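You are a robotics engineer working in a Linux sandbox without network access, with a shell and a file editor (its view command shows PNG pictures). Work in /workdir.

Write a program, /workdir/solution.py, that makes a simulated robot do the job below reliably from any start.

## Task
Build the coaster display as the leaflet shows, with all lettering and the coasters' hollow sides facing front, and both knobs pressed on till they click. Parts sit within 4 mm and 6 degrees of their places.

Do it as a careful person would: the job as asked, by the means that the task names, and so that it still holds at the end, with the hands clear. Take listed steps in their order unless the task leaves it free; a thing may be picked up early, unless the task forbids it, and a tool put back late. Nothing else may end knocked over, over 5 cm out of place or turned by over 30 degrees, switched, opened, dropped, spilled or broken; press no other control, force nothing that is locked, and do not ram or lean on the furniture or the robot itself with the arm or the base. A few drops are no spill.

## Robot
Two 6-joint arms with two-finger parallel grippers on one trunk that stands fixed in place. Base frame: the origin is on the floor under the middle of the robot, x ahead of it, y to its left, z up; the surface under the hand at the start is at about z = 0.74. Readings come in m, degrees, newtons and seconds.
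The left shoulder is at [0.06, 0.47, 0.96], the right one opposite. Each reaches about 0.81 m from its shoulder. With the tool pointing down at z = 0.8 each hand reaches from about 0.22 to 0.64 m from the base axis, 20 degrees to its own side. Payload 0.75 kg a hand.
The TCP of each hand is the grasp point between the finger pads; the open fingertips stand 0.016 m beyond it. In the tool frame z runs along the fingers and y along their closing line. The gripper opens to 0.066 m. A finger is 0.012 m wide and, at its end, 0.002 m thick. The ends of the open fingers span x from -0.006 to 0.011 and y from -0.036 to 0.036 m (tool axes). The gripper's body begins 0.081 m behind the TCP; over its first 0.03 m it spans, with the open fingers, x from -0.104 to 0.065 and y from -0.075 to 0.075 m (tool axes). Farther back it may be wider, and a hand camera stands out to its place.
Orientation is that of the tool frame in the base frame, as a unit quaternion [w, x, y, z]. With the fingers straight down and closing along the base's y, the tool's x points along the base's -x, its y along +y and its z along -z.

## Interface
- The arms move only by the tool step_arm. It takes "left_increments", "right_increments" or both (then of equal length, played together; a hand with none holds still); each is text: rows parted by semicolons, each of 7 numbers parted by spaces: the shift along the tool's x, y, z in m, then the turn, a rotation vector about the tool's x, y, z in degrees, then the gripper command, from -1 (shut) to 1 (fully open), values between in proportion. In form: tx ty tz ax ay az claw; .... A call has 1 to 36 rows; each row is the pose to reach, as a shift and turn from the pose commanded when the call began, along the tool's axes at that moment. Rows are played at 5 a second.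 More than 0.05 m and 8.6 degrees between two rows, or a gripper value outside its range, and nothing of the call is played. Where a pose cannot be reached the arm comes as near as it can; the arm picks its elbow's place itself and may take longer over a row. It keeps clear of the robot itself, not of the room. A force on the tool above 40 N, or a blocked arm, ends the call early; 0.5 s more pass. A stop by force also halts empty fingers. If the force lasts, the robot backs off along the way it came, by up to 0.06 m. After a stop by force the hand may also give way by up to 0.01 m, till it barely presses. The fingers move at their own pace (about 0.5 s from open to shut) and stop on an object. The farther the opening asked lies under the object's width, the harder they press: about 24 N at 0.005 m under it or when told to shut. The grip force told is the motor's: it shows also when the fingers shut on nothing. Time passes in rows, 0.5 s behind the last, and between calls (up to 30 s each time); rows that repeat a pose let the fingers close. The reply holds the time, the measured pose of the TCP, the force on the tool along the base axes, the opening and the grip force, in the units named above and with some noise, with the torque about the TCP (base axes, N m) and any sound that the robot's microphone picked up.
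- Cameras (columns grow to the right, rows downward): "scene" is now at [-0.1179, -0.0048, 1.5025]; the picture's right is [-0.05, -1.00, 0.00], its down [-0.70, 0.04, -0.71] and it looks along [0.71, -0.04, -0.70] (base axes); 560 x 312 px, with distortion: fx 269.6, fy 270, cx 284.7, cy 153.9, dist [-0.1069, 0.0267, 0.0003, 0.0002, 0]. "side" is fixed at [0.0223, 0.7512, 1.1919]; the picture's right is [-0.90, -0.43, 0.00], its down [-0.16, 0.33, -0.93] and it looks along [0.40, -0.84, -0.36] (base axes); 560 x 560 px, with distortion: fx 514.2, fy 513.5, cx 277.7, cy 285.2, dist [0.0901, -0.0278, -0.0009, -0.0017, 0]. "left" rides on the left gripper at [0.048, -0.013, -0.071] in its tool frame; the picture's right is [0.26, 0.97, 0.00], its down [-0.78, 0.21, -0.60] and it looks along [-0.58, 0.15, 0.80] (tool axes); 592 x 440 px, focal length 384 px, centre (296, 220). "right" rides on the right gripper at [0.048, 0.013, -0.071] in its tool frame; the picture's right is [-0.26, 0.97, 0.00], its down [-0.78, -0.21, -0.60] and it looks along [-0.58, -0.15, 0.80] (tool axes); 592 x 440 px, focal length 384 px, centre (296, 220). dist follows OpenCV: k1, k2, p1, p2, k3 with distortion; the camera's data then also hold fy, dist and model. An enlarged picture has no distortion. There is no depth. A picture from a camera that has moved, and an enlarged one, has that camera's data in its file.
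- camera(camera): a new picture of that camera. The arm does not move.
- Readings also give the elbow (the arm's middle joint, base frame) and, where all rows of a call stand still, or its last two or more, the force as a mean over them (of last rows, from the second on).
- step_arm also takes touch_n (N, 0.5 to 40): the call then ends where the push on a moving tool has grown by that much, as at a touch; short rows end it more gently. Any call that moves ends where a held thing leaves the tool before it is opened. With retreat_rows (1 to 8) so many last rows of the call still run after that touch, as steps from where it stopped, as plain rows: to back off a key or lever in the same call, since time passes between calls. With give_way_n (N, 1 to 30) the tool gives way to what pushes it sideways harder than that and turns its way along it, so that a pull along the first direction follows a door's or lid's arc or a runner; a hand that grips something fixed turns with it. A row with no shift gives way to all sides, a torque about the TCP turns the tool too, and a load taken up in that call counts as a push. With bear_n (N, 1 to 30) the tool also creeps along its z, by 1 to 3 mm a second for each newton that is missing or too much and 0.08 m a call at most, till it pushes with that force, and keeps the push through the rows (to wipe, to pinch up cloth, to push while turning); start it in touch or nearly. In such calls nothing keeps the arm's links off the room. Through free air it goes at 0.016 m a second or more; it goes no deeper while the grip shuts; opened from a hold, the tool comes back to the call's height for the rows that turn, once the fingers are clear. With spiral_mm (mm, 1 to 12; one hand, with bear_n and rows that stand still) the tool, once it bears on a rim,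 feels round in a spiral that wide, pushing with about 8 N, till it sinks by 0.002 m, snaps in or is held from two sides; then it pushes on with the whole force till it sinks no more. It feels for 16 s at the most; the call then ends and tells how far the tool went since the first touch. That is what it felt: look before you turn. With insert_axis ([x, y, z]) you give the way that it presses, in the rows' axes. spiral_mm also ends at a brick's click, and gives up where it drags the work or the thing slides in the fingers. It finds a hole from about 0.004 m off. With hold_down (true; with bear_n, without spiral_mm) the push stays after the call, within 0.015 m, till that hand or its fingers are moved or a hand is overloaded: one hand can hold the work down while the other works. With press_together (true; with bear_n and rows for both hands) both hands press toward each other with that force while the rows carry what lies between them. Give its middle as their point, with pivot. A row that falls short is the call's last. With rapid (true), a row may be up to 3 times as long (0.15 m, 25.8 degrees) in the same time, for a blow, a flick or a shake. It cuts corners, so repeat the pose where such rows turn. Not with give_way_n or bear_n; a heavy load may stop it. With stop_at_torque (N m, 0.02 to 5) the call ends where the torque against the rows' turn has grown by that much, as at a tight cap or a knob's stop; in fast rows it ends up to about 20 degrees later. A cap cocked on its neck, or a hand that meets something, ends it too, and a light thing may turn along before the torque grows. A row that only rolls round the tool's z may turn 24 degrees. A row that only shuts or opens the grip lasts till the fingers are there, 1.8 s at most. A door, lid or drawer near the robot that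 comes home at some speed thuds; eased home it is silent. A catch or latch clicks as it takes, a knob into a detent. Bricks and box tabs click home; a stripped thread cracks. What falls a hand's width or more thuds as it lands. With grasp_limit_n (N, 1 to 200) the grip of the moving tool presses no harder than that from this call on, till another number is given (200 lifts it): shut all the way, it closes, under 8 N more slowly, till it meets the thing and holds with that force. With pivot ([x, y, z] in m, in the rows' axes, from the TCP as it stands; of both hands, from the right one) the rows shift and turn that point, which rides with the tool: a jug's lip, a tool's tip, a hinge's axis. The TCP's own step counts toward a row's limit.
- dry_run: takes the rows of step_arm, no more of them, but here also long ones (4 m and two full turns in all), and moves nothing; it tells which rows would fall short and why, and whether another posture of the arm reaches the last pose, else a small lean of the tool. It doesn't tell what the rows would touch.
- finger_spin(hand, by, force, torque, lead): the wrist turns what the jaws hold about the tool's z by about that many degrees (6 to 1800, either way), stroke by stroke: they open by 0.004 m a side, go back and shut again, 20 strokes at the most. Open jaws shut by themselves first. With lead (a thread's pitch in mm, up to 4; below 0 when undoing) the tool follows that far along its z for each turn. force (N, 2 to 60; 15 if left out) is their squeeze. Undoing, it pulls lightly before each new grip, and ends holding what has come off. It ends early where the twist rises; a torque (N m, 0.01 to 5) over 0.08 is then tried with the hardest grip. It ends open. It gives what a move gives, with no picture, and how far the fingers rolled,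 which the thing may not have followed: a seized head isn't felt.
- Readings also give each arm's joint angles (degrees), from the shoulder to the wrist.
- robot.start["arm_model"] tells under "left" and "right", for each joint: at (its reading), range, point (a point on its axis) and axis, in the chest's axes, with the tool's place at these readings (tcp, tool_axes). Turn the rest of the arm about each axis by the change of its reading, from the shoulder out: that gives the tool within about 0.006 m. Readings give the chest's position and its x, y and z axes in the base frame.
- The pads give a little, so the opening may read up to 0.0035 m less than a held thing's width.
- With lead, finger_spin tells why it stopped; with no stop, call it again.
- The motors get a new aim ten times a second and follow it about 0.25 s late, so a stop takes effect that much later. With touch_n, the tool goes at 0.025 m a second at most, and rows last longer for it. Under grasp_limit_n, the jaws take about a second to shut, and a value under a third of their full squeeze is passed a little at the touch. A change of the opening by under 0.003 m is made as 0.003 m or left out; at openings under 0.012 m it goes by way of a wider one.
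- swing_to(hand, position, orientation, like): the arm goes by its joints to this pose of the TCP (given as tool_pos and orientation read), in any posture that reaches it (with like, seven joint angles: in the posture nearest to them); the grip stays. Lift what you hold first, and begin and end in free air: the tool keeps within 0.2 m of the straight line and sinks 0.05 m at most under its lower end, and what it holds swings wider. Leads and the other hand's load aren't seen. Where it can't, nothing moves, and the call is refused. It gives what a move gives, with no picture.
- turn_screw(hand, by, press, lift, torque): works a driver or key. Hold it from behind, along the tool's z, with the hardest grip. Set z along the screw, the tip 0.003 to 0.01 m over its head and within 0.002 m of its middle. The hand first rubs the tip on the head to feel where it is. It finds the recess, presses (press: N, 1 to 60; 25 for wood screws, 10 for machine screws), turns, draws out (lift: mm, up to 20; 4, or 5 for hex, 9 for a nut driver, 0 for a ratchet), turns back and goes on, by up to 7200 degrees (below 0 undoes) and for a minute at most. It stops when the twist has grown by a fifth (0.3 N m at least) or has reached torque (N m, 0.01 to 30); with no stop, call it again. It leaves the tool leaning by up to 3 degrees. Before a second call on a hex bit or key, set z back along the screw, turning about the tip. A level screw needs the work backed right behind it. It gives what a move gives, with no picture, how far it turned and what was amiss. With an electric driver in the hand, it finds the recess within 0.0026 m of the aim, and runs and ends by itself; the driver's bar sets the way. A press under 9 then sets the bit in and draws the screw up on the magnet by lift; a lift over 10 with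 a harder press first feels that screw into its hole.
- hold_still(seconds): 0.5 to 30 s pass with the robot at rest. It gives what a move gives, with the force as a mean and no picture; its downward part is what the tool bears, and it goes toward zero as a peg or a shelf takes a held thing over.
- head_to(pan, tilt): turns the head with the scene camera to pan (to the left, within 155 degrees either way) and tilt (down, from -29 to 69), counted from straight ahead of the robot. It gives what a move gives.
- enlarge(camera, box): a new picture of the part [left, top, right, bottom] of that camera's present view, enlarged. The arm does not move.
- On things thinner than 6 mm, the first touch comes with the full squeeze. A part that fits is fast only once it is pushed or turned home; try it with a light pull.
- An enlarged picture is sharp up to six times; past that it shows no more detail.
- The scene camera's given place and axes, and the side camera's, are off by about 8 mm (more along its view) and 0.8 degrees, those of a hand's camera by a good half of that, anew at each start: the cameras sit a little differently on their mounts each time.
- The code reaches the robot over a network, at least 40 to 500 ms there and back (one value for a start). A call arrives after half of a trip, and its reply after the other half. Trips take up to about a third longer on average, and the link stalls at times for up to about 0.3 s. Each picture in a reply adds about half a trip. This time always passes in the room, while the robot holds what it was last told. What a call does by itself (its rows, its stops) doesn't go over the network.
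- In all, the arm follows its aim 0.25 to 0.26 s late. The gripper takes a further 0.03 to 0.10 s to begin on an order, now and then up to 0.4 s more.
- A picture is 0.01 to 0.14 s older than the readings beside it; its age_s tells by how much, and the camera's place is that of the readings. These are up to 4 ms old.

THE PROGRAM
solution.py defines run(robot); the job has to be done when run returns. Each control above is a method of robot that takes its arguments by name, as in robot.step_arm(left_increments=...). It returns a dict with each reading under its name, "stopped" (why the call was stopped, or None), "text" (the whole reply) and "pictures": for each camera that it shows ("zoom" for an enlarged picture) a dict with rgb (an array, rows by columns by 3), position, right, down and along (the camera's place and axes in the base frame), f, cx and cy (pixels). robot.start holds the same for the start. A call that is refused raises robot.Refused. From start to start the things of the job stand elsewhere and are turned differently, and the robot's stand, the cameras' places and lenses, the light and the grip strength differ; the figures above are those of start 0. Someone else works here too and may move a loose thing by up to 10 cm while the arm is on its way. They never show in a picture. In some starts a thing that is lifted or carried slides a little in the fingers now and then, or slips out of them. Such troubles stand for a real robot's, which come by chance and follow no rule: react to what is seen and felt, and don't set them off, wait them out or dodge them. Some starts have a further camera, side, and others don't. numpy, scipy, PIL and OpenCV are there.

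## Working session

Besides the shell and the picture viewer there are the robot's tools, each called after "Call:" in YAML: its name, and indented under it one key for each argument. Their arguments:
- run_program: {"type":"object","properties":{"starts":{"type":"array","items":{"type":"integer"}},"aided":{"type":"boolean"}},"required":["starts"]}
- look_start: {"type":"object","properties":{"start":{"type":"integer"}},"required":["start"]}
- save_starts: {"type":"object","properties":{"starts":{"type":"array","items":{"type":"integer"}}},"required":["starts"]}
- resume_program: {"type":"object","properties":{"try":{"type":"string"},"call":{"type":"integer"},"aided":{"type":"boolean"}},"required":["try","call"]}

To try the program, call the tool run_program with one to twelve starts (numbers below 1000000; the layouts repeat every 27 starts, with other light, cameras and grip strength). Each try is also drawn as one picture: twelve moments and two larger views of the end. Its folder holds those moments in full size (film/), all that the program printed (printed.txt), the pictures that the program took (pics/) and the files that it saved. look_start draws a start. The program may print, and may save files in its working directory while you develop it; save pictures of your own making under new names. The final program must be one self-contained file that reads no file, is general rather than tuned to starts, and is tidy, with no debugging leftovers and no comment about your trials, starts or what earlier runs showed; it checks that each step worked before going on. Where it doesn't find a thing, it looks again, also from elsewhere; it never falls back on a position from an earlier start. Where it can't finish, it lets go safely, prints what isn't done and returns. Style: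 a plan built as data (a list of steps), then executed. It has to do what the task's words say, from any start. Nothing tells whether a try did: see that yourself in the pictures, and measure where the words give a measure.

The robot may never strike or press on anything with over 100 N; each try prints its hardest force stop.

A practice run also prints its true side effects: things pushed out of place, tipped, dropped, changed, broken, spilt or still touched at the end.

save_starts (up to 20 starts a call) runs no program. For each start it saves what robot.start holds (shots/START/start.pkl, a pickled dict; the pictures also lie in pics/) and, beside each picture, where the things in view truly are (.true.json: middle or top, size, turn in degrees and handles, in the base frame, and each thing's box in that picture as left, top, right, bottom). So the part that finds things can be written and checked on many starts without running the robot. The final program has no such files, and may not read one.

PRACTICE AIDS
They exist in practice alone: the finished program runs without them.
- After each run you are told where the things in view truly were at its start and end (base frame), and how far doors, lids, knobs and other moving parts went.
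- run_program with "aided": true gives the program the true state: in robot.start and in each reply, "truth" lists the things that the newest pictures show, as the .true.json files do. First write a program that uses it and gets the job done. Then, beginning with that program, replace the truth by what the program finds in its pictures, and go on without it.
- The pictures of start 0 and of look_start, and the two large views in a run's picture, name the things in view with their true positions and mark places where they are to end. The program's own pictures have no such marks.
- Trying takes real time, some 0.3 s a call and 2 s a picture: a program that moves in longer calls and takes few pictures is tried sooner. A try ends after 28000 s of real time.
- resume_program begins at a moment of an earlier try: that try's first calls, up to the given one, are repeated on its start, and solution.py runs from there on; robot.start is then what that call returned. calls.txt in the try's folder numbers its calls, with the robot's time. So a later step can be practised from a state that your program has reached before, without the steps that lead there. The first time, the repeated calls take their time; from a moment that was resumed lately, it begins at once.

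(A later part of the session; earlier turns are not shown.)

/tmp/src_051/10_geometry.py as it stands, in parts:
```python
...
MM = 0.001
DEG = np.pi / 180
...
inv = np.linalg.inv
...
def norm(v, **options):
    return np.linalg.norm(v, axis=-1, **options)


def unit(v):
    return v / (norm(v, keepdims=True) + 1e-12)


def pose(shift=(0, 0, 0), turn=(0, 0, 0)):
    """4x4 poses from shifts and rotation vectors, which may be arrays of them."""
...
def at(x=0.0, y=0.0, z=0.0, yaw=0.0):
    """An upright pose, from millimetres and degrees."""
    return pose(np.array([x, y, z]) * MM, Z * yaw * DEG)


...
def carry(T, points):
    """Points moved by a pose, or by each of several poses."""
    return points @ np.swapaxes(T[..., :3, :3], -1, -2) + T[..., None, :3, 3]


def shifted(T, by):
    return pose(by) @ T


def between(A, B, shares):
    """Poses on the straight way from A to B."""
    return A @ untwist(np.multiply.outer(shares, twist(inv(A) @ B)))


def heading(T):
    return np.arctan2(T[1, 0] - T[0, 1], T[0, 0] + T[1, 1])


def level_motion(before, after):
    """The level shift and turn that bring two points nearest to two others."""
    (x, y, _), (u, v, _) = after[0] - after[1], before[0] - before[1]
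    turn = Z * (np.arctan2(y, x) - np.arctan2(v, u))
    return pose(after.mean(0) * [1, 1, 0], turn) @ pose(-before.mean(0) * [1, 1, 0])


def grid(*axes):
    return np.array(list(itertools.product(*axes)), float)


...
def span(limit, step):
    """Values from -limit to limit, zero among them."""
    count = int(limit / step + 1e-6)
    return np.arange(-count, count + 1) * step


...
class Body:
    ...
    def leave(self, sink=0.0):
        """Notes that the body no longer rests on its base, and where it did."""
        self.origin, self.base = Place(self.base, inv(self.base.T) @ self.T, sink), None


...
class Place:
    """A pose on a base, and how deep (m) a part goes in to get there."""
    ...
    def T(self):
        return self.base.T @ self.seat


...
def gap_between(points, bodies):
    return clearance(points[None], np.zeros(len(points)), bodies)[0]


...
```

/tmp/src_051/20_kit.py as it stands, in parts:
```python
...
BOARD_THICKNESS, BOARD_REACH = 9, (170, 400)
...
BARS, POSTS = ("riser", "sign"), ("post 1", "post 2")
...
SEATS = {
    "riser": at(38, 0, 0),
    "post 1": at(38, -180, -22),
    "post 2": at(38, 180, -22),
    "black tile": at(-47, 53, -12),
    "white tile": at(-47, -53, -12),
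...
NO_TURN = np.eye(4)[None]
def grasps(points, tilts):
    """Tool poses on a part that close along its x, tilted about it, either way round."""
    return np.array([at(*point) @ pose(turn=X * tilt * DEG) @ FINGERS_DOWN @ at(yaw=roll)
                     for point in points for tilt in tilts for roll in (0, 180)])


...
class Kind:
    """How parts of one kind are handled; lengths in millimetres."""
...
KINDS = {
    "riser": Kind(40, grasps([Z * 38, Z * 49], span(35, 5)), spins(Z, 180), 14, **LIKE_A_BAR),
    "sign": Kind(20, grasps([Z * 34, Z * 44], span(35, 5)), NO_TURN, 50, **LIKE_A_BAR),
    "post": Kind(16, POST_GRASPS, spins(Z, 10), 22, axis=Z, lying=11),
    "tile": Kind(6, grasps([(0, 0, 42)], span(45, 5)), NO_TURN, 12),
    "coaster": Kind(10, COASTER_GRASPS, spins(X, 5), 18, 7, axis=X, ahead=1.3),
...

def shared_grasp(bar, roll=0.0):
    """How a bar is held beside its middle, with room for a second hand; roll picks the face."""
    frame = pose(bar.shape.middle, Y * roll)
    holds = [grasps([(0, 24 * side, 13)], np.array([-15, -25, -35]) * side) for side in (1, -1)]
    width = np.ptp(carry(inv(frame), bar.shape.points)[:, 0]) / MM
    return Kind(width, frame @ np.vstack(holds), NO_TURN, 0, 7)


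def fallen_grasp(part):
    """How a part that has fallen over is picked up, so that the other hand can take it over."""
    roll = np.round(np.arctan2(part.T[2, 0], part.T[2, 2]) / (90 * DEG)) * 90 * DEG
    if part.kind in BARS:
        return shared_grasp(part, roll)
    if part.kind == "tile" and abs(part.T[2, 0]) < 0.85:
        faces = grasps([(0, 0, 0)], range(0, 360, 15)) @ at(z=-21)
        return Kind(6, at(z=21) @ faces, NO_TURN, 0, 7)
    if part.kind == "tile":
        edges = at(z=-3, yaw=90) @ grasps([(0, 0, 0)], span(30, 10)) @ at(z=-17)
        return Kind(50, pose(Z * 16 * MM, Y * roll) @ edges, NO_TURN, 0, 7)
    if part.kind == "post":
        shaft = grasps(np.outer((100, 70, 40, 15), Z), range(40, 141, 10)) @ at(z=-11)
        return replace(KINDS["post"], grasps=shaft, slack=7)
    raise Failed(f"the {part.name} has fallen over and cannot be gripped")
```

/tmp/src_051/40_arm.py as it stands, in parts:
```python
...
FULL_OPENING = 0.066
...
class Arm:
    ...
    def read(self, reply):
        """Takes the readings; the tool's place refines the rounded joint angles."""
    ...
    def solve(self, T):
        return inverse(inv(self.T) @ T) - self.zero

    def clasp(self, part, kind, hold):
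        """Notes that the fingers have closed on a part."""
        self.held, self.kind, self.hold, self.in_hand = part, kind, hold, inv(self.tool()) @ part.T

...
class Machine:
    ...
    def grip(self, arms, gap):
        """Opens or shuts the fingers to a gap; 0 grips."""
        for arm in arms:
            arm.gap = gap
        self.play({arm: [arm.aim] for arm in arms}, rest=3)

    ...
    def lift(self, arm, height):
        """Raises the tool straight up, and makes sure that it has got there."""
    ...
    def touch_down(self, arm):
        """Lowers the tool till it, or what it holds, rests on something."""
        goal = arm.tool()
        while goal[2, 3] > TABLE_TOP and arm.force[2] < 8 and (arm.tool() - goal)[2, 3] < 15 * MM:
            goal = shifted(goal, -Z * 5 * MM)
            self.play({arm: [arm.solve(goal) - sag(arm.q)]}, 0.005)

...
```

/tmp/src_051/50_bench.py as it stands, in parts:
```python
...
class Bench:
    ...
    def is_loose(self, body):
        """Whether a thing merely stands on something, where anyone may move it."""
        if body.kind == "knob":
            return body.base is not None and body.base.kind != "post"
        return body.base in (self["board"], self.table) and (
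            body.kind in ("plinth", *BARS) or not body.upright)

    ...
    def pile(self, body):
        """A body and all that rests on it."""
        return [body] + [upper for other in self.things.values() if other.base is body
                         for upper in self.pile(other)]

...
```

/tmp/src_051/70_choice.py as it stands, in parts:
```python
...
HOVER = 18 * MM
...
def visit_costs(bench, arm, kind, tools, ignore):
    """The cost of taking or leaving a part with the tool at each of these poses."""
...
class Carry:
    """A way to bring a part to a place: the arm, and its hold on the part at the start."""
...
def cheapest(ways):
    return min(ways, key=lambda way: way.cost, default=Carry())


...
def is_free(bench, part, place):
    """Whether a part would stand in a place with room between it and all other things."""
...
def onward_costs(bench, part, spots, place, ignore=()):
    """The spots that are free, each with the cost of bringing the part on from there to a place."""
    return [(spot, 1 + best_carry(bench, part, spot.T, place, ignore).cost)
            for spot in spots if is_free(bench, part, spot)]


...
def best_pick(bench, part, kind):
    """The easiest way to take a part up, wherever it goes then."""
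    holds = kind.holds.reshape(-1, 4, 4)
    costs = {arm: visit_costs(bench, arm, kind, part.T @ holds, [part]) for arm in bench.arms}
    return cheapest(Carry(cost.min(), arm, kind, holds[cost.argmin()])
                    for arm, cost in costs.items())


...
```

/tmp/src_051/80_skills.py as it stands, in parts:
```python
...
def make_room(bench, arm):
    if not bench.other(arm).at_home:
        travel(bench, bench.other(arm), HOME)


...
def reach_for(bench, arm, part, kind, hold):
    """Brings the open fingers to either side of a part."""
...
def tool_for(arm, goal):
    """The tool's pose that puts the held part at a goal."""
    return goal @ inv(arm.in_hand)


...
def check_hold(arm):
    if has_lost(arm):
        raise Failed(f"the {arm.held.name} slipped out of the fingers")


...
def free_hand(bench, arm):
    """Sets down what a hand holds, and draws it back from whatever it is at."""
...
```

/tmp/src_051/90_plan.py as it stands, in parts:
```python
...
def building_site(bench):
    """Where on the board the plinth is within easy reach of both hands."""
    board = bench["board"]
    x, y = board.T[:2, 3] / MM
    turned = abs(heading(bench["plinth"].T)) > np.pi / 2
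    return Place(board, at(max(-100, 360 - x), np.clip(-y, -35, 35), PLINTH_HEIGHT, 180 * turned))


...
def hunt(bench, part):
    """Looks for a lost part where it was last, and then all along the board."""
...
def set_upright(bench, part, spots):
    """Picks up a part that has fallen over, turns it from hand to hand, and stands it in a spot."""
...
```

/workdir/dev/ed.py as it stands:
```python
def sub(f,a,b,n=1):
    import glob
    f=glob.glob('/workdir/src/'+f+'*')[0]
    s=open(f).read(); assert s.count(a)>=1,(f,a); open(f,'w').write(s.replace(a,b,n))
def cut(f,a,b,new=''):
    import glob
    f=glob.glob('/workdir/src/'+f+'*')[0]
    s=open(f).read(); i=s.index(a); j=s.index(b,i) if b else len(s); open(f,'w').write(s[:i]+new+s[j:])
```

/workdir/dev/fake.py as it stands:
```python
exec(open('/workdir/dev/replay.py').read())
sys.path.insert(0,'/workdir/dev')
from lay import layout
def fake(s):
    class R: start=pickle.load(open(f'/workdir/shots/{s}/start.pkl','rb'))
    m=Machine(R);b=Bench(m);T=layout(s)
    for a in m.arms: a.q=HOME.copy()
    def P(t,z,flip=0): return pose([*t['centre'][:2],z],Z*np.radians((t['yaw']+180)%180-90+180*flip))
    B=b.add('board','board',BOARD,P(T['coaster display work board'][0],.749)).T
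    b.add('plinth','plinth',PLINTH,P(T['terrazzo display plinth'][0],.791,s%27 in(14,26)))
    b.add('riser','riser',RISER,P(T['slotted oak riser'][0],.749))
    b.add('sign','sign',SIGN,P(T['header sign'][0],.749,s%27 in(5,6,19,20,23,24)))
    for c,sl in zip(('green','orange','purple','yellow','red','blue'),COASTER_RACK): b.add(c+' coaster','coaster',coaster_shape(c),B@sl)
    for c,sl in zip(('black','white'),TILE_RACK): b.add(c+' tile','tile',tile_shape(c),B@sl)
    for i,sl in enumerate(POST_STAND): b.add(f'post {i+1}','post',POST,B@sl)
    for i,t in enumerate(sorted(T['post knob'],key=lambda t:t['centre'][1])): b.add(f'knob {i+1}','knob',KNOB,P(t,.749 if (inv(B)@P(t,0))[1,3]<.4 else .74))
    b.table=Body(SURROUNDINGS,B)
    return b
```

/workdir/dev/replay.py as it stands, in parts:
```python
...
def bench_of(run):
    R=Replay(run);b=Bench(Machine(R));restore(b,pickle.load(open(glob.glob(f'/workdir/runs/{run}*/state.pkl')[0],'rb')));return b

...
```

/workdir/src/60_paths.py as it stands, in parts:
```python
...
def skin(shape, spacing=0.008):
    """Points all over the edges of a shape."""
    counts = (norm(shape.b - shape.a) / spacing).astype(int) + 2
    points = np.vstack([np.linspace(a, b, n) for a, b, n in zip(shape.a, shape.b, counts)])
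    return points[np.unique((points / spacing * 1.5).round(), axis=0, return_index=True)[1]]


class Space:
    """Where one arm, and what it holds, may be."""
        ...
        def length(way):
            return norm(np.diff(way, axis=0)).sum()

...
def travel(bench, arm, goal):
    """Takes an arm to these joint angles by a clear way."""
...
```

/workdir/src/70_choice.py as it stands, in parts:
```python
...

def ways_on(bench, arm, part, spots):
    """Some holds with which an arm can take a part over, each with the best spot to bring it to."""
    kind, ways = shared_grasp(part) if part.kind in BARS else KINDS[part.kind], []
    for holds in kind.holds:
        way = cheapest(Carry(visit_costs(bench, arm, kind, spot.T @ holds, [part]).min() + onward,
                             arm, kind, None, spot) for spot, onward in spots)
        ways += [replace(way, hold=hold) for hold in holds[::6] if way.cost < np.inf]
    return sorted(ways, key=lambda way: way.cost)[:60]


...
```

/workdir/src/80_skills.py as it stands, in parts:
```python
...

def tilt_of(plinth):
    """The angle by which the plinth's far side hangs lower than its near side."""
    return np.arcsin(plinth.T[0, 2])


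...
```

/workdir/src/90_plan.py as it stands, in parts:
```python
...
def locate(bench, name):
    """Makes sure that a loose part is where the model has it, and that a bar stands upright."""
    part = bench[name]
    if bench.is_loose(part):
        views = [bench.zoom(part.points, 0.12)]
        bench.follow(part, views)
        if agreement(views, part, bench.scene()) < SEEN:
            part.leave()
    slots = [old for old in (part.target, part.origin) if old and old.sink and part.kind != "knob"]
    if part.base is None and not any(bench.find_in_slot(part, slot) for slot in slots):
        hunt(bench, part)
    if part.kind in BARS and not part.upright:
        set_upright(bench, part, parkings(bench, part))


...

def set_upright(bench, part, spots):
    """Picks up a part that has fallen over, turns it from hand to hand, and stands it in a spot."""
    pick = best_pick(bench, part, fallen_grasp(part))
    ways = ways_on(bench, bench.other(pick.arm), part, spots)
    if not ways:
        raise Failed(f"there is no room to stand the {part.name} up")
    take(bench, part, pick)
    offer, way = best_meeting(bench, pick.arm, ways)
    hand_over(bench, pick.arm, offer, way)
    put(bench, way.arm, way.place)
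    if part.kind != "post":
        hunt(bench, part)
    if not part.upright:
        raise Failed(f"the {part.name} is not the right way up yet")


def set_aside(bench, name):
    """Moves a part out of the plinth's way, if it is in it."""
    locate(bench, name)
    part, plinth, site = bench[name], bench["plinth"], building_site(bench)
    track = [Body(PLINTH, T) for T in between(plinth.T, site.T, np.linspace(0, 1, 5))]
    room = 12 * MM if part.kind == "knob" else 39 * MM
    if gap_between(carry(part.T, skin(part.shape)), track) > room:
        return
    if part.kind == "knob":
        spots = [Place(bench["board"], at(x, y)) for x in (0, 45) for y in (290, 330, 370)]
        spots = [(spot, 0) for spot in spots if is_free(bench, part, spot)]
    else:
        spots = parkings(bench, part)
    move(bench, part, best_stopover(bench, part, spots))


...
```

```bash
cd /workdir && cat src/60_paths.py && sed -n 1,238p src/10_geometry.py
```

```text
# ---------------------------------------------------------------------------
# Clear paths
# ---------------------------------------------------------------------------

# The robot's deck and shoulders, and the wall on its right, which may almost touch the deck.
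ROBOT = Shape([(None, block((-300, 205), (-650, 650), (700, 840))),
               (None, block((-500, 1100), (-900, -635), (700, 1700)))]
              + [(None, lathe([(70, 840), (70, 1030)], x=60, y=y, sides=8)) for y in (470, -470)])
# The table and the leaflet on it, seen from the board.
SURROUNDINGS = Shape([(None, block((-220, 600), (-800, 800), (-60, -BOARD_THICKNESS))),
                      (None, block((245, 450), (-330, 330), (-BOARD_THICKNESS, 280)))])


def skin(shape, spacing=0.008):
    """Points all over the edges of a shape."""
    counts = (norm(shape.b - shape.a) / spacing).astype(int) + 2
    points = np.vstack([np.linspace(a, b, n) for a, b, n in zip(shape.a, shape.b, counts)])
    return points[np.unique((points / spacing * 1.5).round(), axis=0, return_index=True)[1]]


class Space:
    """Where one arm, and what it holds, may be."""

    def __init__(self, bench, arm, ignore=(), opening=None, alone=False):
        self.arm = arm
        self.opening = arm.opening if opening is None else opening
        self.load = np.zeros((0, 3))
        if arm.held and not alone:
            self.load, ignore = carry(arm.in_hand, skin(arm.held.shape)), (arm.held, *ignore)
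        bench.scene()
        self.obstacles = [body for body in bench.things.values() if body not in ignore]
        self.obstacles += [Body(ROBOT, np.eye(4)), bench.table]
        if not alone:
            self.obstacles += bench.other(arm).bodies()

    def gaps(self, q):
        """The least gap to anything, for each row of joint angles; many rows go in batches."""
        if len(q) > 400:
            return np.concatenate([self.gaps(batch) for batch in np.array_split(q, len(q) // 200)])
        centres, radii = self.arm.balls(q, self.opening)
        centres = np.hstack([centres, carry(self.arm.tool(q), self.load)])
        return clearance(centres, np.r_[radii, np.zeros(len(self.load))], self.obstacles)

    def route(self, goal, margin=0.03):
        """Joint angles that lead from where the arm is to the goal, clear of everything."""
        start = self.arm.q
        ends = self.arm.tool(np.array([start, goal]))[:, :3, 3]
        end_gaps = self.gaps(np.array([start, goal]))
        end_gaps -= 0.3 * abs(end_gaps) + 1 * MM

        def clear(a, b):
            q = paced([[a, b]], 0.012)[0]
            away = norm(self.arm.tool(q)[:, None, :3, 3] - ends)
            wanted = np.minimum(margin, (end_gaps + 0.2 * away).min(1))
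            return all((self.gaps(q[part]) >= wanted[part]).all()
                       for part in (slice(3, None, 6), slice(None)) if len(q[part]))

        def escapes(q):
            """Ways out of an end, straight up or back, each as a list that starts at the end."""
            tool = self.arm.tool(q)
            steps = (0, 40), (0, 90), (0, 150), (50, 0), (50, 70), (100, 0)
            outs = self.arm.solve(np.array([at(z=up) @ tool @ at(z=-back) for back, up in steps]))
            return [[q]] + [[q, out] for out in outs
                            if joint_room(out) > 0 and abs(out - q).max() < 1 and clear(q, out)]

        def length(way):
            return norm(np.diff(way, axis=0)).sum()

        if clear(start, goal):
            return [goal]
        trees = [escapes(start), escapes(goal)]
        pairs = sorted(itertools.product(*trees), key=lambda two: length(two[0] + two[1][::-1]))
        for first, last in pairs:
            if clear(first[-1], last[-1]):
                return first[1:] + last[::-1]
        for turn in range(1200):
            sample = RANDOM.uniform(JOINT_LOW, JOINT_HIGH)
            sample += RANDOM.uniform(0, 0.8) * (RANDOM.choice([start, goal, HOME]) - sample)
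            branch = min(trees[turn % 2], key=lambda way: norm(way[-1] - sample))
            node = branch[-1] + (sample - branch[-1]) * min(1, 0.6 / norm(sample - branch[-1]))
            if clear(branch[-1], node):
                trees[turn % 2].append(branch + [node])
                other = min(trees[1 - turn % 2], key=lambda way: norm(way[-1] - node))
                if clear(node, other[-1]):
                    way = (branch + [node] + other[::-1])[::-1 if turn % 2 else 1]
                    for index in range(len(way) - 2, 0, -1):
                        if clear(way[index - 1], way[index + 1]):
                            del way[index]
                    return way[1:]
        raise Failed(f"the {self.arm.side} arm has no clear way")


def travel(bench, arm, goal):
    """Takes an arm to these joint angles by a clear way."""
    arm.set_errors(arm.errors)
    pace = 0.03 if arm.held else 0.045
    way = paced([[arm.q, *Space(bench, arm).route(goal)]], 0.8 * pace)[0]
    rising = (np.diff([arm.q, *way], axis=0) < 0) * [0, 1, 0, 0, 0, 0]
    bench.machine.play({arm: way - sag(way) - rising * sticking(way)}, pace)


def viewpoints(bench, arm, point, box, count):
    """Joint angles, unlike one another, from which the hand camera sees about that point.

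    The camera stays in a box, whose y is counted toward the arm's own side.
    """
    target = point + RANDOM.uniform(-1, 1, (3000, 3)) * [0.05, 0.08, 0]
    eye = RANDOM.uniform(*box, (3000, 3)) * [1, SIDES[arm.side], 1]
    along = unit(target - eye)
    right = unit(np.cross(RANDOM.normal(size=(3000, 3)), along))
    cameras = pose(eye)
    cameras[:, :3, :3] = np.stack([right, np.cross(along, right), along], -1)
    q = arm.solve(cameras @ pose(turn=-X * 12 * DEG) @ inv(arm.mount))
    q = q[(joint_room(q) > 5 * DEG) & (arm.tool(q)[:, 2, 2] < -0.25)]
    q = q[Space(bench, arm).gaps(q) > 0.039]
    if len(q) < count:
        raise Failed(f"the {arm.side} hand camera cannot get a view")
    weights = np.array([3, 2, 2, 1, 1.5, 0.7])
    chosen = [q[norm((q - arm.q) * weights).argmin()]]
    while len(chosen) < count:
        chosen.append(q[norm((q[:, None] - chosen) * weights).min(1).argmax()])
    tour = [chosen.pop(0)]
    while chosen:
        tour.append(chosen.pop(norm(np.array(chosen) - tour[-1]).argmin()))
    return tour


def sight_bench(bench, arm):
    """Views of the bench from many postures of an arm, which is calibrated roughly on the way."""
    things, shots = list(bench.things.values()), []
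    box = [0.26, -0.05, 0.96], [0.58, 0.36, 1.12]
    for q in viewpoints(bench, arm, bench["plinth"].middle + Y * SIDES[arm.side] * 0.05, box, 12):
        travel(bench, arm, q)
        view = bench.hand_view(arm)
        reach = 9 if len(shots) < 3 else 3
        turns = grid(span(reach, 0.5), span(reach, 0.5), span(reach * 0.7, 2)) * DEG
        motion, _ = sweep([view], things, bench.scene(), view.T @ pose(turn=turns) @ inv(view.T), 3)
        view.T = inv(motion) @ view.T
        for pixels in (14, 6):
            covariance = fit([view], things, bench.scene(), [Free([view], view.T, 15, 3)], pixels)
        if agreement([view], bench["plinth"], bench.scene()) > 0.45:
            view.covariance, view.q = covariance, arm.q
            shots.append(view)
            arm.calibrate(shots)
    travel(bench, arm, HOME)
    if len(shots) < 6:
        raise Failed(f"the {arm.side} hand camera did not see the bench well enough")
    return shots


def calibrate(bench):
    """Finds the errors of the arms and of the head camera, in one fit to many pictures."""
    shots = {arm: sight_bench(bench, arm) for arm in bench.arms}
    views, overview = [view for some in shots.values() for view in some], bench.overview()
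    for reach in (5, 4):
        frees = [Free([view], view.T, 5, 1) for view in views]
        bench.adjust(views + overview, [*frees, Free(overview, overview[0].T, 5, 0.5)], reach)
    bench.head = overview[0].T
    for arm in bench.arms:
        arm.calibrate(shots[arm])
"""Builds the coaster display with two soft arms, a head camera and two hand cameras.

The program keeps a model of the bench: each thing is a few convex solids with a
pose.  Poses are found, and kept up to date, by fitting the solids' outlines to
the pictures.  The same fit calibrates the head camera and the arms.  Grasps and
paths are chosen in the model.  PLAN, at the end of the file, lists the steps.
"""
import itertools
from contextlib import suppress
from dataclasses import dataclass, replace

import cv2
import numpy as np
from scipy.ndimage import gaussian_filter1d, map_coordinates
from scipy.optimize import least_squares
from scipy.spatial import ConvexHull
from scipy.spatial.transform import Rotation

MM = 0.001
DEG = np.pi / 180
X, Y, Z = np.eye(3)
inv = np.linalg.inv
RANDOM = np.random.default_rng(1)       # one stream, so that a second try differs from the first


class Failed(Exception):
    """A step, or one try at it, did not work."""


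# ---------------------------------------------------------------------------
# Poses and solids
# ---------------------------------------------------------------------------

def norm(v, **options):
    return np.linalg.norm(v, axis=-1, **options)


def unit(v):
    return v / (norm(v, keepdims=True) + 1e-12)


def pose(shift=(0, 0, 0), turn=(0, 0, 0)):
    """4x4 poses from shifts and rotation vectors, which may be arrays of them."""
    shift, turn = np.broadcast_arrays(np.array(shift, float), np.array(turn, float))
    T = np.zeros(shift.shape[:-1] + (4, 4))
    matrices = Rotation.from_rotvec(turn.reshape(-1, 3).copy()).as_matrix()
    T[..., :3, :3] = matrices.reshape(shift.shape + (3,))
    T[..., :3, 3] = shift
    T[..., 3, 3] = 1
    return T


def at(x=0.0, y=0.0, z=0.0, yaw=0.0):
    """An upright pose, from millimetres and degrees."""
    return pose(np.array([x, y, z]) * MM, Z * yaw * DEG)


def twist(T):
    """The shift and the rotation vector of poses, as six numbers each."""
    turn = Rotation.from_matrix(T[..., :3, :3].reshape(-1, 3, 3)).as_rotvec()
    return np.concatenate([T[..., :3, 3], turn.reshape(T.shape[:-2] + (3,))], -1)


def untwist(t):
    return pose(t[..., :3], t[..., 3:])


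def carry(T, points):
    """Points moved by a pose, or by each of several poses."""
    return points @ np.swapaxes(T[..., :3, :3], -1, -2) + T[..., None, :3, 3]


def shifted(T, by):
    return pose(by) @ T


def between(A, B, shares):
    """Poses on the straight way from A to B."""
    return A @ untwist(np.multiply.outer(shares, twist(inv(A) @ B)))


def heading(T):
    return np.arctan2(T[1, 0] - T[0, 1], T[0, 0] + T[1, 1])


def level_motion(before, after):
    """The level shift and turn that bring two points nearest to two others."""
    (x, y, _), (u, v, _) = after[0] - after[1], before[0] - before[1]
    turn = Z * (np.arctan2(y, x) - np.arctan2(v, u))
    return pose(after.mean(0) * [1, 1, 0], turn) @ pose(-before.mean(0) * [1, 1, 0])


def grid(*axes):
    return np.array(list(itertools.product(*axes)), float)


def random_turns(count):
    return Rotation.from_quat(RANDOM.normal(size=(count, 4))).as_rotvec()


def span(limit, step):
    """Values from -limit to limit, zero among them."""
    count = int(limit / step + 1e-6)
    return np.arange(-count, count + 1) * step


def block(xs, ys, zs, bevel=0.0):
    """Corners of a box with bevelled edges; all solids are given in millimetres."""
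    corners = grid(xs, ys, zs)
    inward = np.sign(corners.mean(0) - corners) * bevel
    return np.unique(np.vstack([corners + inward * (1 - axis) for axis in (X, Y, Z)]), axis=0)


def ring(radius, z, x=0.0, y=0.0, sides=20):
    angle = np.arange(sides) * 2 * np.pi / sides
    radius = radius * 3 / (2 + np.cos(np.pi / sides))
    return np.column_stack([x + radius * np.cos(angle), y + radius * np.sin(angle), 0 * angle + z])


def lathe(profile, **options):
    return np.vstack([ring(radius, z, **options) for radius, z in profile])


def patch(x, y, depth, width, z):
    corners = np.array([[-1, -1, 0], [1, -1, 0], [1, 1, 0], [-1, 1, 0]])
    return corners * [depth / 2, width / 2, 0] + [x, y, z]


class Shape:
    """Convex solids and flat marks on them, each with the name of its paint."""

    def __init__(self, solids, marks=()):
        self.solids, self.marks = ([points * MM for _, points in some] for some in (solids, marks))
        self.paints = [paint for paint, _ in solids]
        self.points, self.hulls, edges = np.vstack(self.solids), [], []
        for paint, points in solids:
            points = points * MM
            hull = ConvexHull(points)
            middle = (points.min(0) + points.max(0)) / 2
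            planes = np.unique(hull.equations.round(6), axis=0)
            self.hulls.append((planes, middle, norm(points - middle).max()))
            normals = hull.equations[:, :3]
            for face, corners in enumerate(hull.simplices):
                for corner, other in enumerate(hull.neighbors[face]):
                    if paint and other > face and normals[face] @ normals[other] < 0.99999:
                        a, b = points[np.delete(corners, corner)]
                        edges.append((a, b, normals[face], normals[other],
                                      unit(normals[face] + normals[other]), paint, False))
        for paint, points in marks:
            normal = unit(np.cross(points[1] - points[0], points[2] - points[1]))
            for a, b in zip(points * MM, np.roll(points, -1, 0) * MM):
                edges.append((a, b, normal, normal, unit(np.cross(b - a, normal)), paint, True))
        if edges:
            self.a, self.b, self.face, self.other, self.out, self.paint, self.mark = map(
                np.array, zip(*edges))
        self.middle = (self.points.min(0) + self.points.max(0)) / 2
        self.radius = norm(self.points - self.middle).max()


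@dataclass(eq=False)
class Body:
    """A thing in the model."""
    shape: Shape
    T: np.ndarray
    name: str = ""
    kind: str = ""
    base: object = None         # the body that it rests on; none while it is held or lost
    origin: object = None       # the place that it was last taken from
    target: object = None       # the place that it was last brought to

    @property
    def upright(self):
        return self.T[2, 2] > 0.9

    @property
    def middle(self):
        return carry(self.T, self.shape.middle[None])[0]

    @property
    def points(self):
        return carry(self.T, self.shape.points)

    def leave(self, sink=0.0):
        """Notes that the body no longer rests on its base, and where it did."""
        self.origin, self.base = Place(self.base, inv(self.base.T) @ self.T, sink), None


@dataclass
class Place:
    """A pose on a base, and how deep (m) a part goes in to get there."""
    base: Body
    seat: np.ndarray
    sink: float = 0.0

    @property
    def T(self):
        return self.base.T @ self.seat


def hidden(eye, points, bodies):
    """Which of the points the bodies hide from the eye."""
    covered = np.zeros(len(points), bool)
    for body in bodies:
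        back = inv(body.T)
        origin = carry(back, eye[None])[0]
        rays = carry(back, points) - origin
        lengths = (rays * rays).sum(1)
        for planes, middle, radius in body.shape.hulls:
            nearest = origin + np.clip(rays @ (middle - origin) / lengths, 0, 1)[:, None] * rays
            near = np.flatnonzero((norm(nearest - middle) < radius) & ~covered)
            if len(near):
                slope = rays[near] @ planes[:, :3].T + 1e-15
                cut = -(planes[:, :3] @ origin + planes[:, 3] + 0.4 * MM) / slope
                enter = np.where(slope < 0, cut, 0).max(1, initial=0)
                covered[near] = enter < np.where(slope > 0, cut, 1).min(1, initial=1)
    return covered


def clearance(points, radii, bodies, enough=0.04):
    """Least gap between the bodies and each row of balls (points: rows x balls x 3)."""
    gap = np.full(points.shape[:2], enough)
    for body in bodies:
        rows, balls = np.nonzero(norm(points - body.middle) < body.shape.radius + radii + enough)
        if len(rows):
            local = carry(inv(body.T), points[rows, balls])
            for planes, _, _ in body.shape.hulls:
                distance = (local @ planes[:, :3].T + planes[:, 3]).max(1) - radii[balls]
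                gap[rows, balls] = np.minimum(gap[rows, balls], distance)
    return gap.min(1)


def gap_between(points, bodies):
    return clearance(points[None], np.zeros(len(points)), bodies)[0]


def best_of(options):
    """Of tuples that begin with a score, the one with the highest."""
    return max(options, key=lambda option: option[0])
```

```bash
cd /workdir && rm -rf /tmp/src_054 && cp -r src /tmp/src_054 && cat dev/ed.py && python - <<'EOF'
exec(open('dev/ed.py').read())
cut('20', 'def shared_grasp(bar, roll=0.0):', '    if part.kind in BARS:\n        return shared_grasp(part, roll)', '''def roll_of(part):
    """The angle by which a part has rolled over about its length."""
    return np.arctan2(part.T[2, 0], part.T[2, 2])


def grasp_across(bar, roll, holds, slack):
    """A way to hold a bar, from holds that are given from its middle; roll picks the face."""
    frame = pose(bar.shape.middle, Y * roll)
    width = np.ptp(carry(inv(frame), bar.shape.points)[:, 0]) / MM
    return Kind(width, frame @ holds, NO_TURN, 0, slack)


def shared_grasp(bar, roll=0.0):
    """How a bar is held beside its middle, with room for a second hand."""
    holds = [grasps([(0, 24 * side, 13)], np.array([-15, -25, -35]) * side) for side in (1, -1)]
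    return grasp_across(bar, roll, np.vstack(holds), 7)


def dragging_grasp(bar):
    """How a bar is held from above with the fingertips, anywhere along it and however it leans."""
    holds = grasps(np.outer(span(bar.shape.radius / MM - 15, 20), Y), span(20, 20)) @ at(z=-18)
    return grasp_across(bar, roll_of(bar), holds, 4)


def fallen_grasp(part):
    """How a part that has fallen over is picked up, so that the other hand can take it over."""
    roll = np.round(roll_of(part) / (90 * DEG)) * 90 * DEG
''')
EOF
sed -n 138,185p src/20_kit.py
```

```text
def sub(f,a,b,n=1):
    import glob
    f=glob.glob('/workdir/src/'+f+'*')[0]
    s=open(f).read(); assert s.count(a)>=1,(f,a); open(f,'w').write(s.replace(a,b,n))
def cut(f,a,b,new=''):
    import glob
    f=glob.glob('/workdir/src/'+f+'*')[0]
    s=open(f).read(); i=s.index(a); j=s.index(b,i) if b else len(s); open(f,'w').write(s[:i]+new+s[j:])

def roll_of(part):
    """The angle by which a part has rolled over about its length."""
    return np.arctan2(part.T[2, 0], part.T[2, 2])


def grasp_across(bar, roll, holds, slack):
    """A way to hold a bar, from holds that are given from its middle; roll picks the face."""
    frame = pose(bar.shape.middle, Y * roll)
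    width = np.ptp(carry(inv(frame), bar.shape.points)[:, 0]) / MM
    return Kind(width, frame @ holds, NO_TURN, 0, slack)


def shared_grasp(bar, roll=0.0):
    """How a bar is held beside its middle, with room for a second hand."""
    holds = [grasps([(0, 24 * side, 13)], np.array([-15, -25, -35]) * side) for side in (1, -1)]
    return grasp_across(bar, roll, np.vstack(holds), 7)


def dragging_grasp(bar):
    """How a bar is held from above with the fingertips, anywhere along it and however it leans."""
    holds = grasps(np.outer(span(bar.shape.radius / MM - 15, 20), Y), span(20, 20)) @ at(z=-18)
    return grasp_across(bar, roll_of(bar), holds, 4)


def fallen_grasp(part):
    """How a part that has fallen over is picked up, so that the other hand can take it over."""
    roll = np.round(roll_of(part) / (90 * DEG)) * 90 * DEG
    if part.kind in BARS:
        return shared_grasp(part, roll)
    if part.kind == "tile" and abs(part.T[2, 0]) < 0.85:
        faces = grasps([(0, 0, 0)], range(0, 360, 15)) @ at(z=-21)
        return Kind(6, at(z=21) @ faces, NO_TURN, 0, 7)
    if part.kind == "tile":
        edges = at(z=-3, yaw=90) @ grasps([(0, 0, 0)], span(30, 10)) @ at(z=-17)
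        return Kind(50, pose(Z * 16 * MM, Y * roll) @ edges, NO_TURN, 0, 7)
    if part.kind == "post":
        shaft = grasps(np.outer((100, 70, 40, 15), Z), range(40, 141, 10)) @ at(z=-11)
        return replace(KINDS["post"], grasps=shaft, slack=7)
    raise Failed(f"the {part.name} has fallen over and cannot be gripped")
```

```bash
cd /workdir && python - <<'EOF'
exec(open('dev/ed.py').read())
sub('70', 'def ways_on(bench, arm, part, spots):', '''def best_drag(bench, bar):
    """The shortest way to drag a bar, past all other things, to where it is easily taken up."""
    kind, roomy = dragging_grasp(bar), replace(shared_grasp(bar, roll_of(bar)), slack=15)
    holds, points = kind.holds.reshape(-1, 4, 4), carry(bar.T, skin(bar.shape)) + Z * 5 * MM
    things = Space(bench, bench.arms[0], [bar], alone=True).obstacles
    least_gap = min(gap_between(points, things), 3 * MM) - 2 * MM
    shifts = grid(span(80, 20), span(200, 25), [0]) @ cross_ways(bar) * MM
    for shift, arm in itertools.product(sorted(shifts, key=norm), bench.arms):
        goal, swept = shifted(bar.T, shift), points + np.linspace(0, 1, 12)[:, None, None] * shift
        if (gap_between(np.vstack(swept), things) > least_gap
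                and visit_costs(bench, arm, roomy, goal @ roomy.holds, [bar]).min() < 3):
            costs = [visit_costs(bench, arm, kind, T @ holds, [bar])
                     for T in between(bar.T, goal, np.linspace(0, 1, 3))]
            cost = np.max(costs, 0) + 10 * abs(holds[:, 1, 3])
            if cost.min() < np.inf:
                return Carry(cost.min(), arm, kind, holds[cost.argmin()], Place(bench.table, inv(bench.table.T) @ goal))
    return Carry()


def ways_on(bench, arm, part, spots):''')
sub('70', '''    shifts = grid(span(80, 20), span(200, 25), [0]) @ cross_ways(bar) * MM
''', '''    lengthwise = unit(bar.T[:3, 1] * [1, 1, 0])
    shifts = grid(span(80, 20), span(200, 25)) @ [np.cross(lengthwise, Z), lengthwise] * MM
''')
EOF
cat > dev/why2.py <<'EOF'
import sys,time
exec(open('/workdir/dev/replay.py').read())
np.set_printoptions(precision=3, suppress=True, linewidth=160)
for run in sys.argv[1:]:
    run,_,name=run.partition(':')
    b = bench_of(run); part = b[name or 'sign']
    t=time.time(); w=best_drag(b,part)
    print(run, part.middle, 'roll',round(roll_of(part)/DEG), 'cost',w.cost, w.arm and w.arm.side, w.arm and w.hold[:3,3], w.arm and (w.place.T-part.T)[:3,3], w.arm and w.kind.width, round(time.time()-t,1))
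EOF
ls -d runs/052*; python dev/why2.py 054_start403 054_start407 053_start400; for d in runs/052*; do tail -c 150 $d/printed.txt; done
```

```text
runs/052_start104
runs/052_start105
runs/052_start106
runs/052_start117
runs/052_start91
runs/052_start98
054_start403 [0.379 0.201 0.768] roll 53 cost 0.023973289077965025 left [0.014 0.    0.031] [0. 0. 0.] 43.02104604931367 0.2
054_start407 [0.398 0.26  0.772] roll 49 cost 0.1877858458409675 left [0.013 0.014 0.031] [ 0. -0.  0.] 42.22593907708361 0.1
053_start400 [0.298 0.027 0.763] roll 93 cost 0.016286755970492423 left [0.018 0.    0.019] [0. 0. 0.] 40.778357258631495 0.1
he white tile is not in its place. 1159 | Trouble: the white tile is not in its place. 1174 | Trouble: GAVE UP [] 1185 | UNDONE mount ('white tile',)
uble: the post 1 is not where it was. 419 | Trouble: the post 1 is not where it was. 441 | Trouble: GAVE UP ['post 1'] 459 | UNDONE mount ('post 1',)
 2/34. 136 | Trouble: TEST drop of post 2 3/47. 386 | Trouble: TEST drop of white tile 2/25. 496 | Trouble: TEST drop of black tile 6/38. 586 | BUILT
he black tile is not in its place. 1301 | Trouble: the black tile is not in its place. 1316 | Trouble: GAVE UP [] 1327 | UNDONE mount ('black tile',)
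 135 | Trouble: no hand can move the sign. 164 | Trouble: no hand can move the sign. 179 | Trouble: GAVE UP ['sign'] 193 | UNDONE set_aside ('sign',)
 7/52. 134 | Trouble: TEST drop of post 1 7/26. 343 | Trouble: TEST drop of white tile 4/31. 499 | Trouble: TEST drop of black tile 2/38. 590 | BUILT
```

```bash
cd /workdir && python - <<'EOF'
exec(open('dev/ed.py').read())
cut('70', 'def best_drag(bench, bar):', 'def ways_on(bench', '''def best_drag(bench, bar, spots):
    """The easiest way to bring a bar, rolled over as it is, to a spot with room around it."""
    kind, ways = dragging_grasp(bar), []
    holds, ends = kind.holds.reshape(-1, 4, 4), bar.shape.middle + [Y, -Y]
    for arm in bench.arms:
        take = visit_costs(bench, arm, kind, bar.T @ holds, [bar]) + 60 * abs(holds[:, 1, 3])
        for spot in spots:
            T = level_motion(carry(bar.T, ends), carry(spot.T, ends)) @ bar.T
            T = shifted(T, Z * (spot.T[2, 3] - bar.points[:, 2].min()))
            cost = take + visit_costs(bench, arm, replace(kind, slack=20), T @ holds, [bar])
            cost += 5 * norm(carry(T, bar.shape.points) - bar.points).max()
            place = Place(spot.base, inv(spot.base.T) @ T)
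            ways.append(Carry(cost.min(), arm, kind, holds[cost.argmin()], place))
    return cheapest(ways)


''')
sub('80', 'def tilt_of(plinth):', '''def drag(bench, bar, way):
    """Takes a bar by the fingertips, however it leans, and lays it down in the open."""
    machine, arm = bench.machine, way.arm
    make_room(bench, arm)
    reach_for(bench, arm, bar, way.kind, way.hold)
    machine.grip([arm], 0)
    bar.leave()
    arm.clasp(bar, replace(way.kind, width=max(arm.opening / MM, 16)), way.hold)
    check_hold(arm)
    machine.lift(arm, HOVER)
    travel(bench, arm, arm.solve(shifted(tool_for(arm, way.place.T), Z * HOVER)))
    machine.touch_down(arm)
    arm.held, arm.gap, bar.T = None, FULL_OPENING, way.place.T
    free_hand(bench, arm)


def tilt_of(plinth):''')
cut('90', '''    if part.kind in BARS and not part.upright:
        set_upright''', 'def set_upright', '''    if part.kind in BARS and bench.is_loose(part):
        make_liftable(bench, part)
    if part.kind in BARS and not part.upright:
        spots = [(spot, cost + 2) for spot, cost in bar_spots(bench, part, clearings(bench))]
        set_upright(bench, part, bar_spots(bench, part, parkings(bench)) + spots)


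def parkings(bench):
    """Places for a bar beside the board."""
    return [Place(bench.table, at(10, side * y, -BOARD_THICKNESS, yaw))
            for side in (1, -1) for y in (445, 505) for yaw in (90, -90)]


def clearings(bench):
    """Places for a bar on the board, before or behind the plinth."""
    return [Place(bench["board"], at(x, yaw=yaw)) for x in span(140, 20) for yaw in (0, 180)]


def bar_spots(bench, bar, spots):
    """The spots that are free for a bar, each with the cost of mounting it from there."""
    site = building_site(bench)
    return onward_costs(bench, bar, spots, Place(site.base, site.seat @ SEATS[bar.name]),
                        [*bench.pile(bench["plinth"]), bench["riser"], bench["sign"]])


def make_liftable(bench, bar):
    """Drags a bar into the open if the fingers cannot get round its middle where it is."""
    kind = KINDS[bar.kind] if bar.upright else fallen_grasp(bar)
    if best_pick(bench, bar, kind).cost == np.inf:
        spots = [spot for spot in clearings(bench) + parkings(bench) if is_free(bench, bar, spot)]
        way = best_drag(bench, bar, spots)
        if way.cost < np.inf:
            drag(bench, bar, way)
            hunt(bench, bar)


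''')
sub('90', 'spots = parkings(bench, part)', 'spots = bar_spots(bench, part, parkings(bench))')
EOF
grep -n "parkings" dev/*.py | cut -c1-160
cat > dev/why2.py <<'EOF'
import sys,time
exec(open('/workdir/dev/replay.py').read())
np.set_printoptions(precision=3, suppress=True, linewidth=160)
for run in sys.argv[1:]:
    run,_,name=run.partition(':')
    b = bench_of(run); part = b[name or 'sign']
    t=time.time(); w=best_drag(b,part,[s for s in clearings(b)+parkings(b) if is_free(b,part,s)])
    print(run, part.middle, 'roll',round(roll_of(part)/DEG), 'pick', best_pick(b,part,fallen_grasp(part)).cost, 'cost',w.cost, w.arm and w.arm.side, w.arm and w.hold[:3,3], w.arm and w.place.T[:3,3], w.arm and w.kind.width, round(time.time()-t,1))
    t=time.time();spots=[(spot, cost + 2) for spot, cost in bar_spots(b, part, clearings(b))]+bar_spots(b, part, parkings(b))
    for arm in b.arms:
        ws=ways_on(b,arm,part,spots); print('   ',arm.side,len(ws),ws and (round(ws[0].cost,2),ws[0].place.T[:3,3],round(heading(ws[0].place.T)/DEG)), round(time.time()-t,1))
EOF
python dev/why2.py 054_start403 054_start407 053_start400 052_start91
```

```text
dev/lying.py:24:        if p.kind=='sign': set_upright(b,p,parkings(b,p))
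dev/why.py:11:    for spot, c in parkings(b, part):
054_start403 [0.379 0.201 0.768] roll 53 pick inf cost 1.076716918762818 left [0.014 0.    0.031] [0.369 0.001 0.758] 43.02104604931367 0.9
    left 12 (np.float64(1.19), array([0.421, 0.446, 0.74 ]), -90) 1.0
    right 12 (np.float64(1.59), array([ 0.425, -0.504,  0.74 ]), 90) 1.2
054_start407 [0.398 0.26  0.772] roll 49 pick inf cost 2.7966406531905834 left [0.014 0.02  0.032] [ 0.344 -0.     0.759] 42.22593907708361 0.9
    left 12 (np.float64(1.19), array([0.409, 0.445, 0.74 ]), -89) 0.9
    right 12 (np.float64(2.04), array([ 0.429, -0.504,  0.74 ]), 91) 1.1
053_start400 [0.298 0.027 0.763] roll 93 pick 0.016832695588237797 cost 0.7165346240221562 right [0.018 0.    0.019] [ 0.343 -0.064  0.775] 40.778357258631495 0.8
    left 12 (np.float64(2.33), array([0.49 , 0.436, 0.74 ]), -92) 0.8
    right 12 (np.float64(3.14), array([ 0.323, -0.063,  0.749]), -2) 1.0
052_start91 [0.498 0.091 0.76 ] roll -90 pick inf cost 6.792096072998158 left [-0.018  0.1    0.02 ] [ 0.404 -0.036  0.759] 40.11754805015676 0.7
    left 12 (np.float64(1.99), array([0.514, 0.468, 0.74 ]), -90) 0.8
    right 12 (np.float64(2.61), array([ 0.513, -0.542,  0.74 ]), 90) 0.9
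```

```bash
cd /workdir && ls dev; cat dev/debug.py; grep -l "restore" dev/t*.py; tail -2 runs/054_start403/calls.txt | cut -c1-200; cat dev/feas.py
```

```text
a.png
agree.py
all.txt
armfit.py
armfit2.py
b.png
ba0.py
ba1.py
base.py
base2.py
bench.pkl
bench.py
build.sh
c.png
cad.py
coarse.py
coarse2.py
coarse3.py
coarse4.py
collect.py
crook.py
crop.py
debug.py
e1.py
e2.py
e3.py
ed.py
eng.py
entry.py
fake.py
feas.py
finds
finds.py
handfit.py
k.py
kin0.py
kp.py
lay.py
looks.py
lying.py
m.py
m2.py
mem.py
mont.py
o1.txt
o2.txt
one.py
rect.py
replay.py
signerr.py
signs
signset.py
signtest.py
slides.py
slip.py
slots.py
surv.py
surv2.py
t1.py
t2.py
t3.py
t4.py
t5.py
t6.py
t7.py
t8.py
t9.py
terr.py
tilefinds.py
tol.py
tours.py
unused.py
wall.py
why.py
why2.py
x.py
y.py


# ======================= development hooks =======================
import pickle, time, os
np.set_printoptions(precision=2, suppress=True, linewidth=170)
def overlay(view, bodies, scene, sc=2):
    im = (np.clip((view.rgb / view.white)[..., ::-1], 0, 1.25) * 204).astype('u1')
    im = cv2.resize(im, None, fx=sc, fy=sc, interpolation=cv2.INTER_CUBIC)
    for line in outlines([view], bodies, scene, 4):
        off, w = line.edges(3)
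        for u, o, k in zip(line.pixels(line.body.T), off, w):
            col = (255, 255, 0) if k > .2 and abs(o) < 1.3 else (255, 0, 255)
            cv2.circle(im, tuple(np.round(((u + .5) * sc - .5) * 8).astype(int)), 6, col, -1, cv2.LINE_AA, 3)
    return im
def sheet(name, ims, cols=3):
    H = max(i.shape[0] for i in ims); W = max(i.shape[1] for i in ims)
    ims = [cv2.copyMakeBorder(i, 0, H - i.shape[0], 0, W - i.shape[1], 0) for i in ims]
    ims += [ims[0] * 0] * (-len(ims) % cols)
    cv2.imwrite(name, np.vstack([np.hstack(ims[i:i + cols]) for i in range(0, len(ims), cols)]), [cv2.IMWRITE_JPEG_QUALITY, 88] if name.endswith('jpg') else [])
def mmdeg(T): return twist(T) / np.repeat([MM, DEG], 3)
KEYS = {'tile': 'price tile', 'coaster': 'display coaster', 'plinth': 'plinth', 'riser': 'riser', 'sign': 'header', 'board': 'board', 'post': 'sign post', 'knob': 'knob'}
def truth_error(bench, truth, names=None):
    tb = [t for t in truth if 'board' in t['name']]
    if not tb: return 'no board'
    tb = tb[0]; B = pose([*tb['centre'][:2], .749], Z * np.radians(tb['yaw'] + 90)); out = []
    for n, b in bench.things.items():
        if names and n not in names: continue
        key = key_of(b)
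        mine = carry(inv(bench['board'].T), b.middle[None])[0]
        c = [carry(inv(B), np.array([t['centre']]))[0] for t in truth if key in t['name']]
        if c and n != 'board':
            e = min((mine - x for x in c), key=norm) / MM
            out.append('%s(%.0f %.0f %.0f)' % (n.replace(' ', '')[:6], *e))
    return ' '.join(out)
class Recorder:
    def __init__(s, robot): s.r = robot; s.start = robot.start; s.Refused = robot.Refused; s.log = []; s.truth = robot.start.get('truth'); s.t = 0; s.file = open('rec.pkl', 'wb'); pickle.dump(robot.start, s.file)
    def __getattr__(s, name):
        def f(**k):
            r = getattr(s.r, name)(**k); s.log.append(name); pickle.dump((name, k, r), s.file)
            s.t = r.get('t', s.t)
            if r.get('truth'): s.truth = r['truth']
            return r
        return f
    def save(s): s.file.close()
LOOKS = []; STATES = []
def trace():
    old_fit, old_look = fit, Bench.look
    last = {}
    def f(views, *a, **k):
        last['v'] = views; return old_fit(views, *a, **k)
    globals()['fit'] = f
    def look(self, arm, part, *a, **k):
        self.scene(); before = part.T.copy(); A = arm.T.copy(); tool = arm.tool()
        R = self.machine.robot
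        STATES.append((pickle.dumps(state_of(self)), R.i if hasattr(type(R), 'is_replay') else len(R.log), arm.side, part.name, a, k))
        r = old_look(self, arm, part, *a, **k)
        n = len(LOOKS)
        print('   look', n, part.name, '%.2f' % r, 'part', mmdeg(inv(before) @ part.T), 'arm', (arm.tool() - tool)[:3, 3] / MM)
        ims = [overlay(v, self.things.values(), self.scene(), 1) for v in last['v']]
        ims = [cv2.resize(i, None, fx=330 / i.shape[0], fy=330 / i.shape[0], interpolation=cv2.INTER_AREA) for i in ims]
        im = np.hstack(ims); cv2.putText(im, '%d %s %.2f' % (n, part.name, r), (4, 16), 0, .55, (0, 255, 0), 2)
        LOOKS.append(cv2.imencode('.jpg', im, [cv2.IMWRITE_JPEG_QUALITY, 92])[1])
        return r
    Bench.look = look
def dump(b):
    pickle.dump(LOOKS, open('looks.pkl', 'wb')); pickle.dump(STATES, open('states.pkl', 'wb'))
    pickle.dump(state_of(b), open('state.pkl', 'wb'))
def state_of(b):
    return dict(table=b.table.T if b.table else np.eye(4), head=b.head, white=b.white, things=[(x.name, x.kind, x.T, x.base and x.base.name) for x in b.things.values()],
                arms=[{**{k: v for k, v in vars(a).items() if k != 'kind'}, 'held': a.held and a.held.name} for a in b.arms])
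def restore(b, st):
    b.head, b.white, b.table = st['head'], st['white'], Body(SURROUNDINGS, st['table'])
    for n, k, T, base in st['things']:
        b.add(n, k, coaster_shape(n.split()[0]) if k == 'coaster' else tile_shape(n.split()[0]) if k == 'tile' else globals()[k.upper()], T)
    for n, k, T, base in st['things']: b[n].base = b.things.get(base)
    for a, d in zip(b.arms, st['arms']): vars(a).update(d); a.held = a.held and b[a.held]; a.kind = a.held and KINDS[a.held.kind]
def key_of(b): return (b.name.split()[0] + ' ' if b.kind in ('tile', 'coaster') else '') + KEYS[b.kind]
def hooks(R):
    G = globals()
    def wrap(name, text):
        old = G[name]
        def f(*a, **k):
            print(' >', name, text(*a, **k), 't=%.0f' % R.t, 'call', len(R.log)); return old(*a, **k)
        G[name] = f
    wrap('take', lambda b, p, w: '%s %s %.1f' % (p.name, w.arm and w.arm.side, w.cost))
    wrap('put', lambda b, a, p: '%s on %s' % (a.held.name, p.base.name))
    wrap('let_go', lambda b, a, p: '%s off %s' % (a.held.name, (a.tool() @ a.in_hand - p.T)[:3, 3] / MM))
    wrap('slide_plinth', lambda b, g, lifted=False: '%s %s' % ((g - b['plinth'].T)[:3, 3] / MM, lifted))
    wrap('hunt', lambda b, p: p.name)
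    wrap('calibrate', lambda b: '')
    old_send = Machine.send
    def send(self, rows):
        try: old_send(self, rows)
        finally:
            behind = max(abs(a.aim - a.q).max() for a in rows) / DEG
            if behind > 8: print('   behind %.1f' % behind)
    Machine.send = send
    old_follow = Bench.follow
    def follow(self, body, views=None):
        T = body.T; r = old_follow(self, body, views)
        if r: print('   follow', body.name, mmdeg(inv(T) @ body.T))
        return r
    Bench.follow = follow
_hooks = hooks
def hooks(R):
    _hooks(R)
    old_creep, old_push = Machine.creep, Machine.push
    def tell(tag, arm, T):
        if arm.held and arm.held.name == 'sign':
            e = twist(arm.tool() @ arm.in_hand @ inv(T @ arm.in_hand)); off = (arm.tool() @ arm.in_hand - T @ arm.in_hand)[:3, 3]
            print('     ', tag, len(R.log), 'z %.1f' % ((arm.tool() @ arm.in_hand)[2, 3] / MM), 'off', off / MM, 'rot', e[3:] / DEG, 'F', arm.force)
    def creep(self, arm, T, *a): old_creep(self, arm, T, *a); tell('creep', arm, T)
    def push(self, arm, T, *a): old_push(self, arm, T, *a); tell('push', arm, T)
    Machine.creep, Machine.push = creep, push
290 475.4 s enlarge
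291 475.5 s enlarge
exec(open('/workdir/dev/fake.py').read())
from multiprocessing import Pool
real=print
def one(s):
    global move,slide_plinth,print,locate
    out=[]; print=lambda *a:None
    b=fake(s); locate=lambda *a:None
    def move(bench,part,way):
        if not np.isfinite(way.cost): out.append('!!'+part.name); return
        if way.cost>2 or way.place.base.kind in('board','') or part.kind=='knob': out.append('%s %s %.1f'%(part.name.replace(' ','')[:5],way.arm.side[0],way.cost))
        part.T,part.base=way.place.T,way.place.base
    def slide_plinth(bench,goal,lifted=False):
        for arm in bench.arms:
            try:
                h,hold=best_handle(bench,arm,goal,HANDLES); out.append('%s%d'%('pin' if h is HANDLES[0] else 'WALL',round(np.degrees(np.arccos(-hold[2,2])))))
            except Failed: out.append('!!plinth')
        bench['plinth'].T=goal
    for action,*names in PLAN[3:-1]:
        if action is mount and b[names[0]].kind != "knob":
            source = np.mean([b[name].T[1, 3] for name in names])
            names.sort(key=lambda name: -abs(place_of(b, name).T[1, 3] - source))
        for a in [[n] for n in names] or [[]]: action(b,*a)
    return '%d: '%s+', '.join(out)
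with Pool(8) as p:
    for l in p.imap(one,[int(a) for a in sys.argv[1:]] or range(27)): real(l)
```

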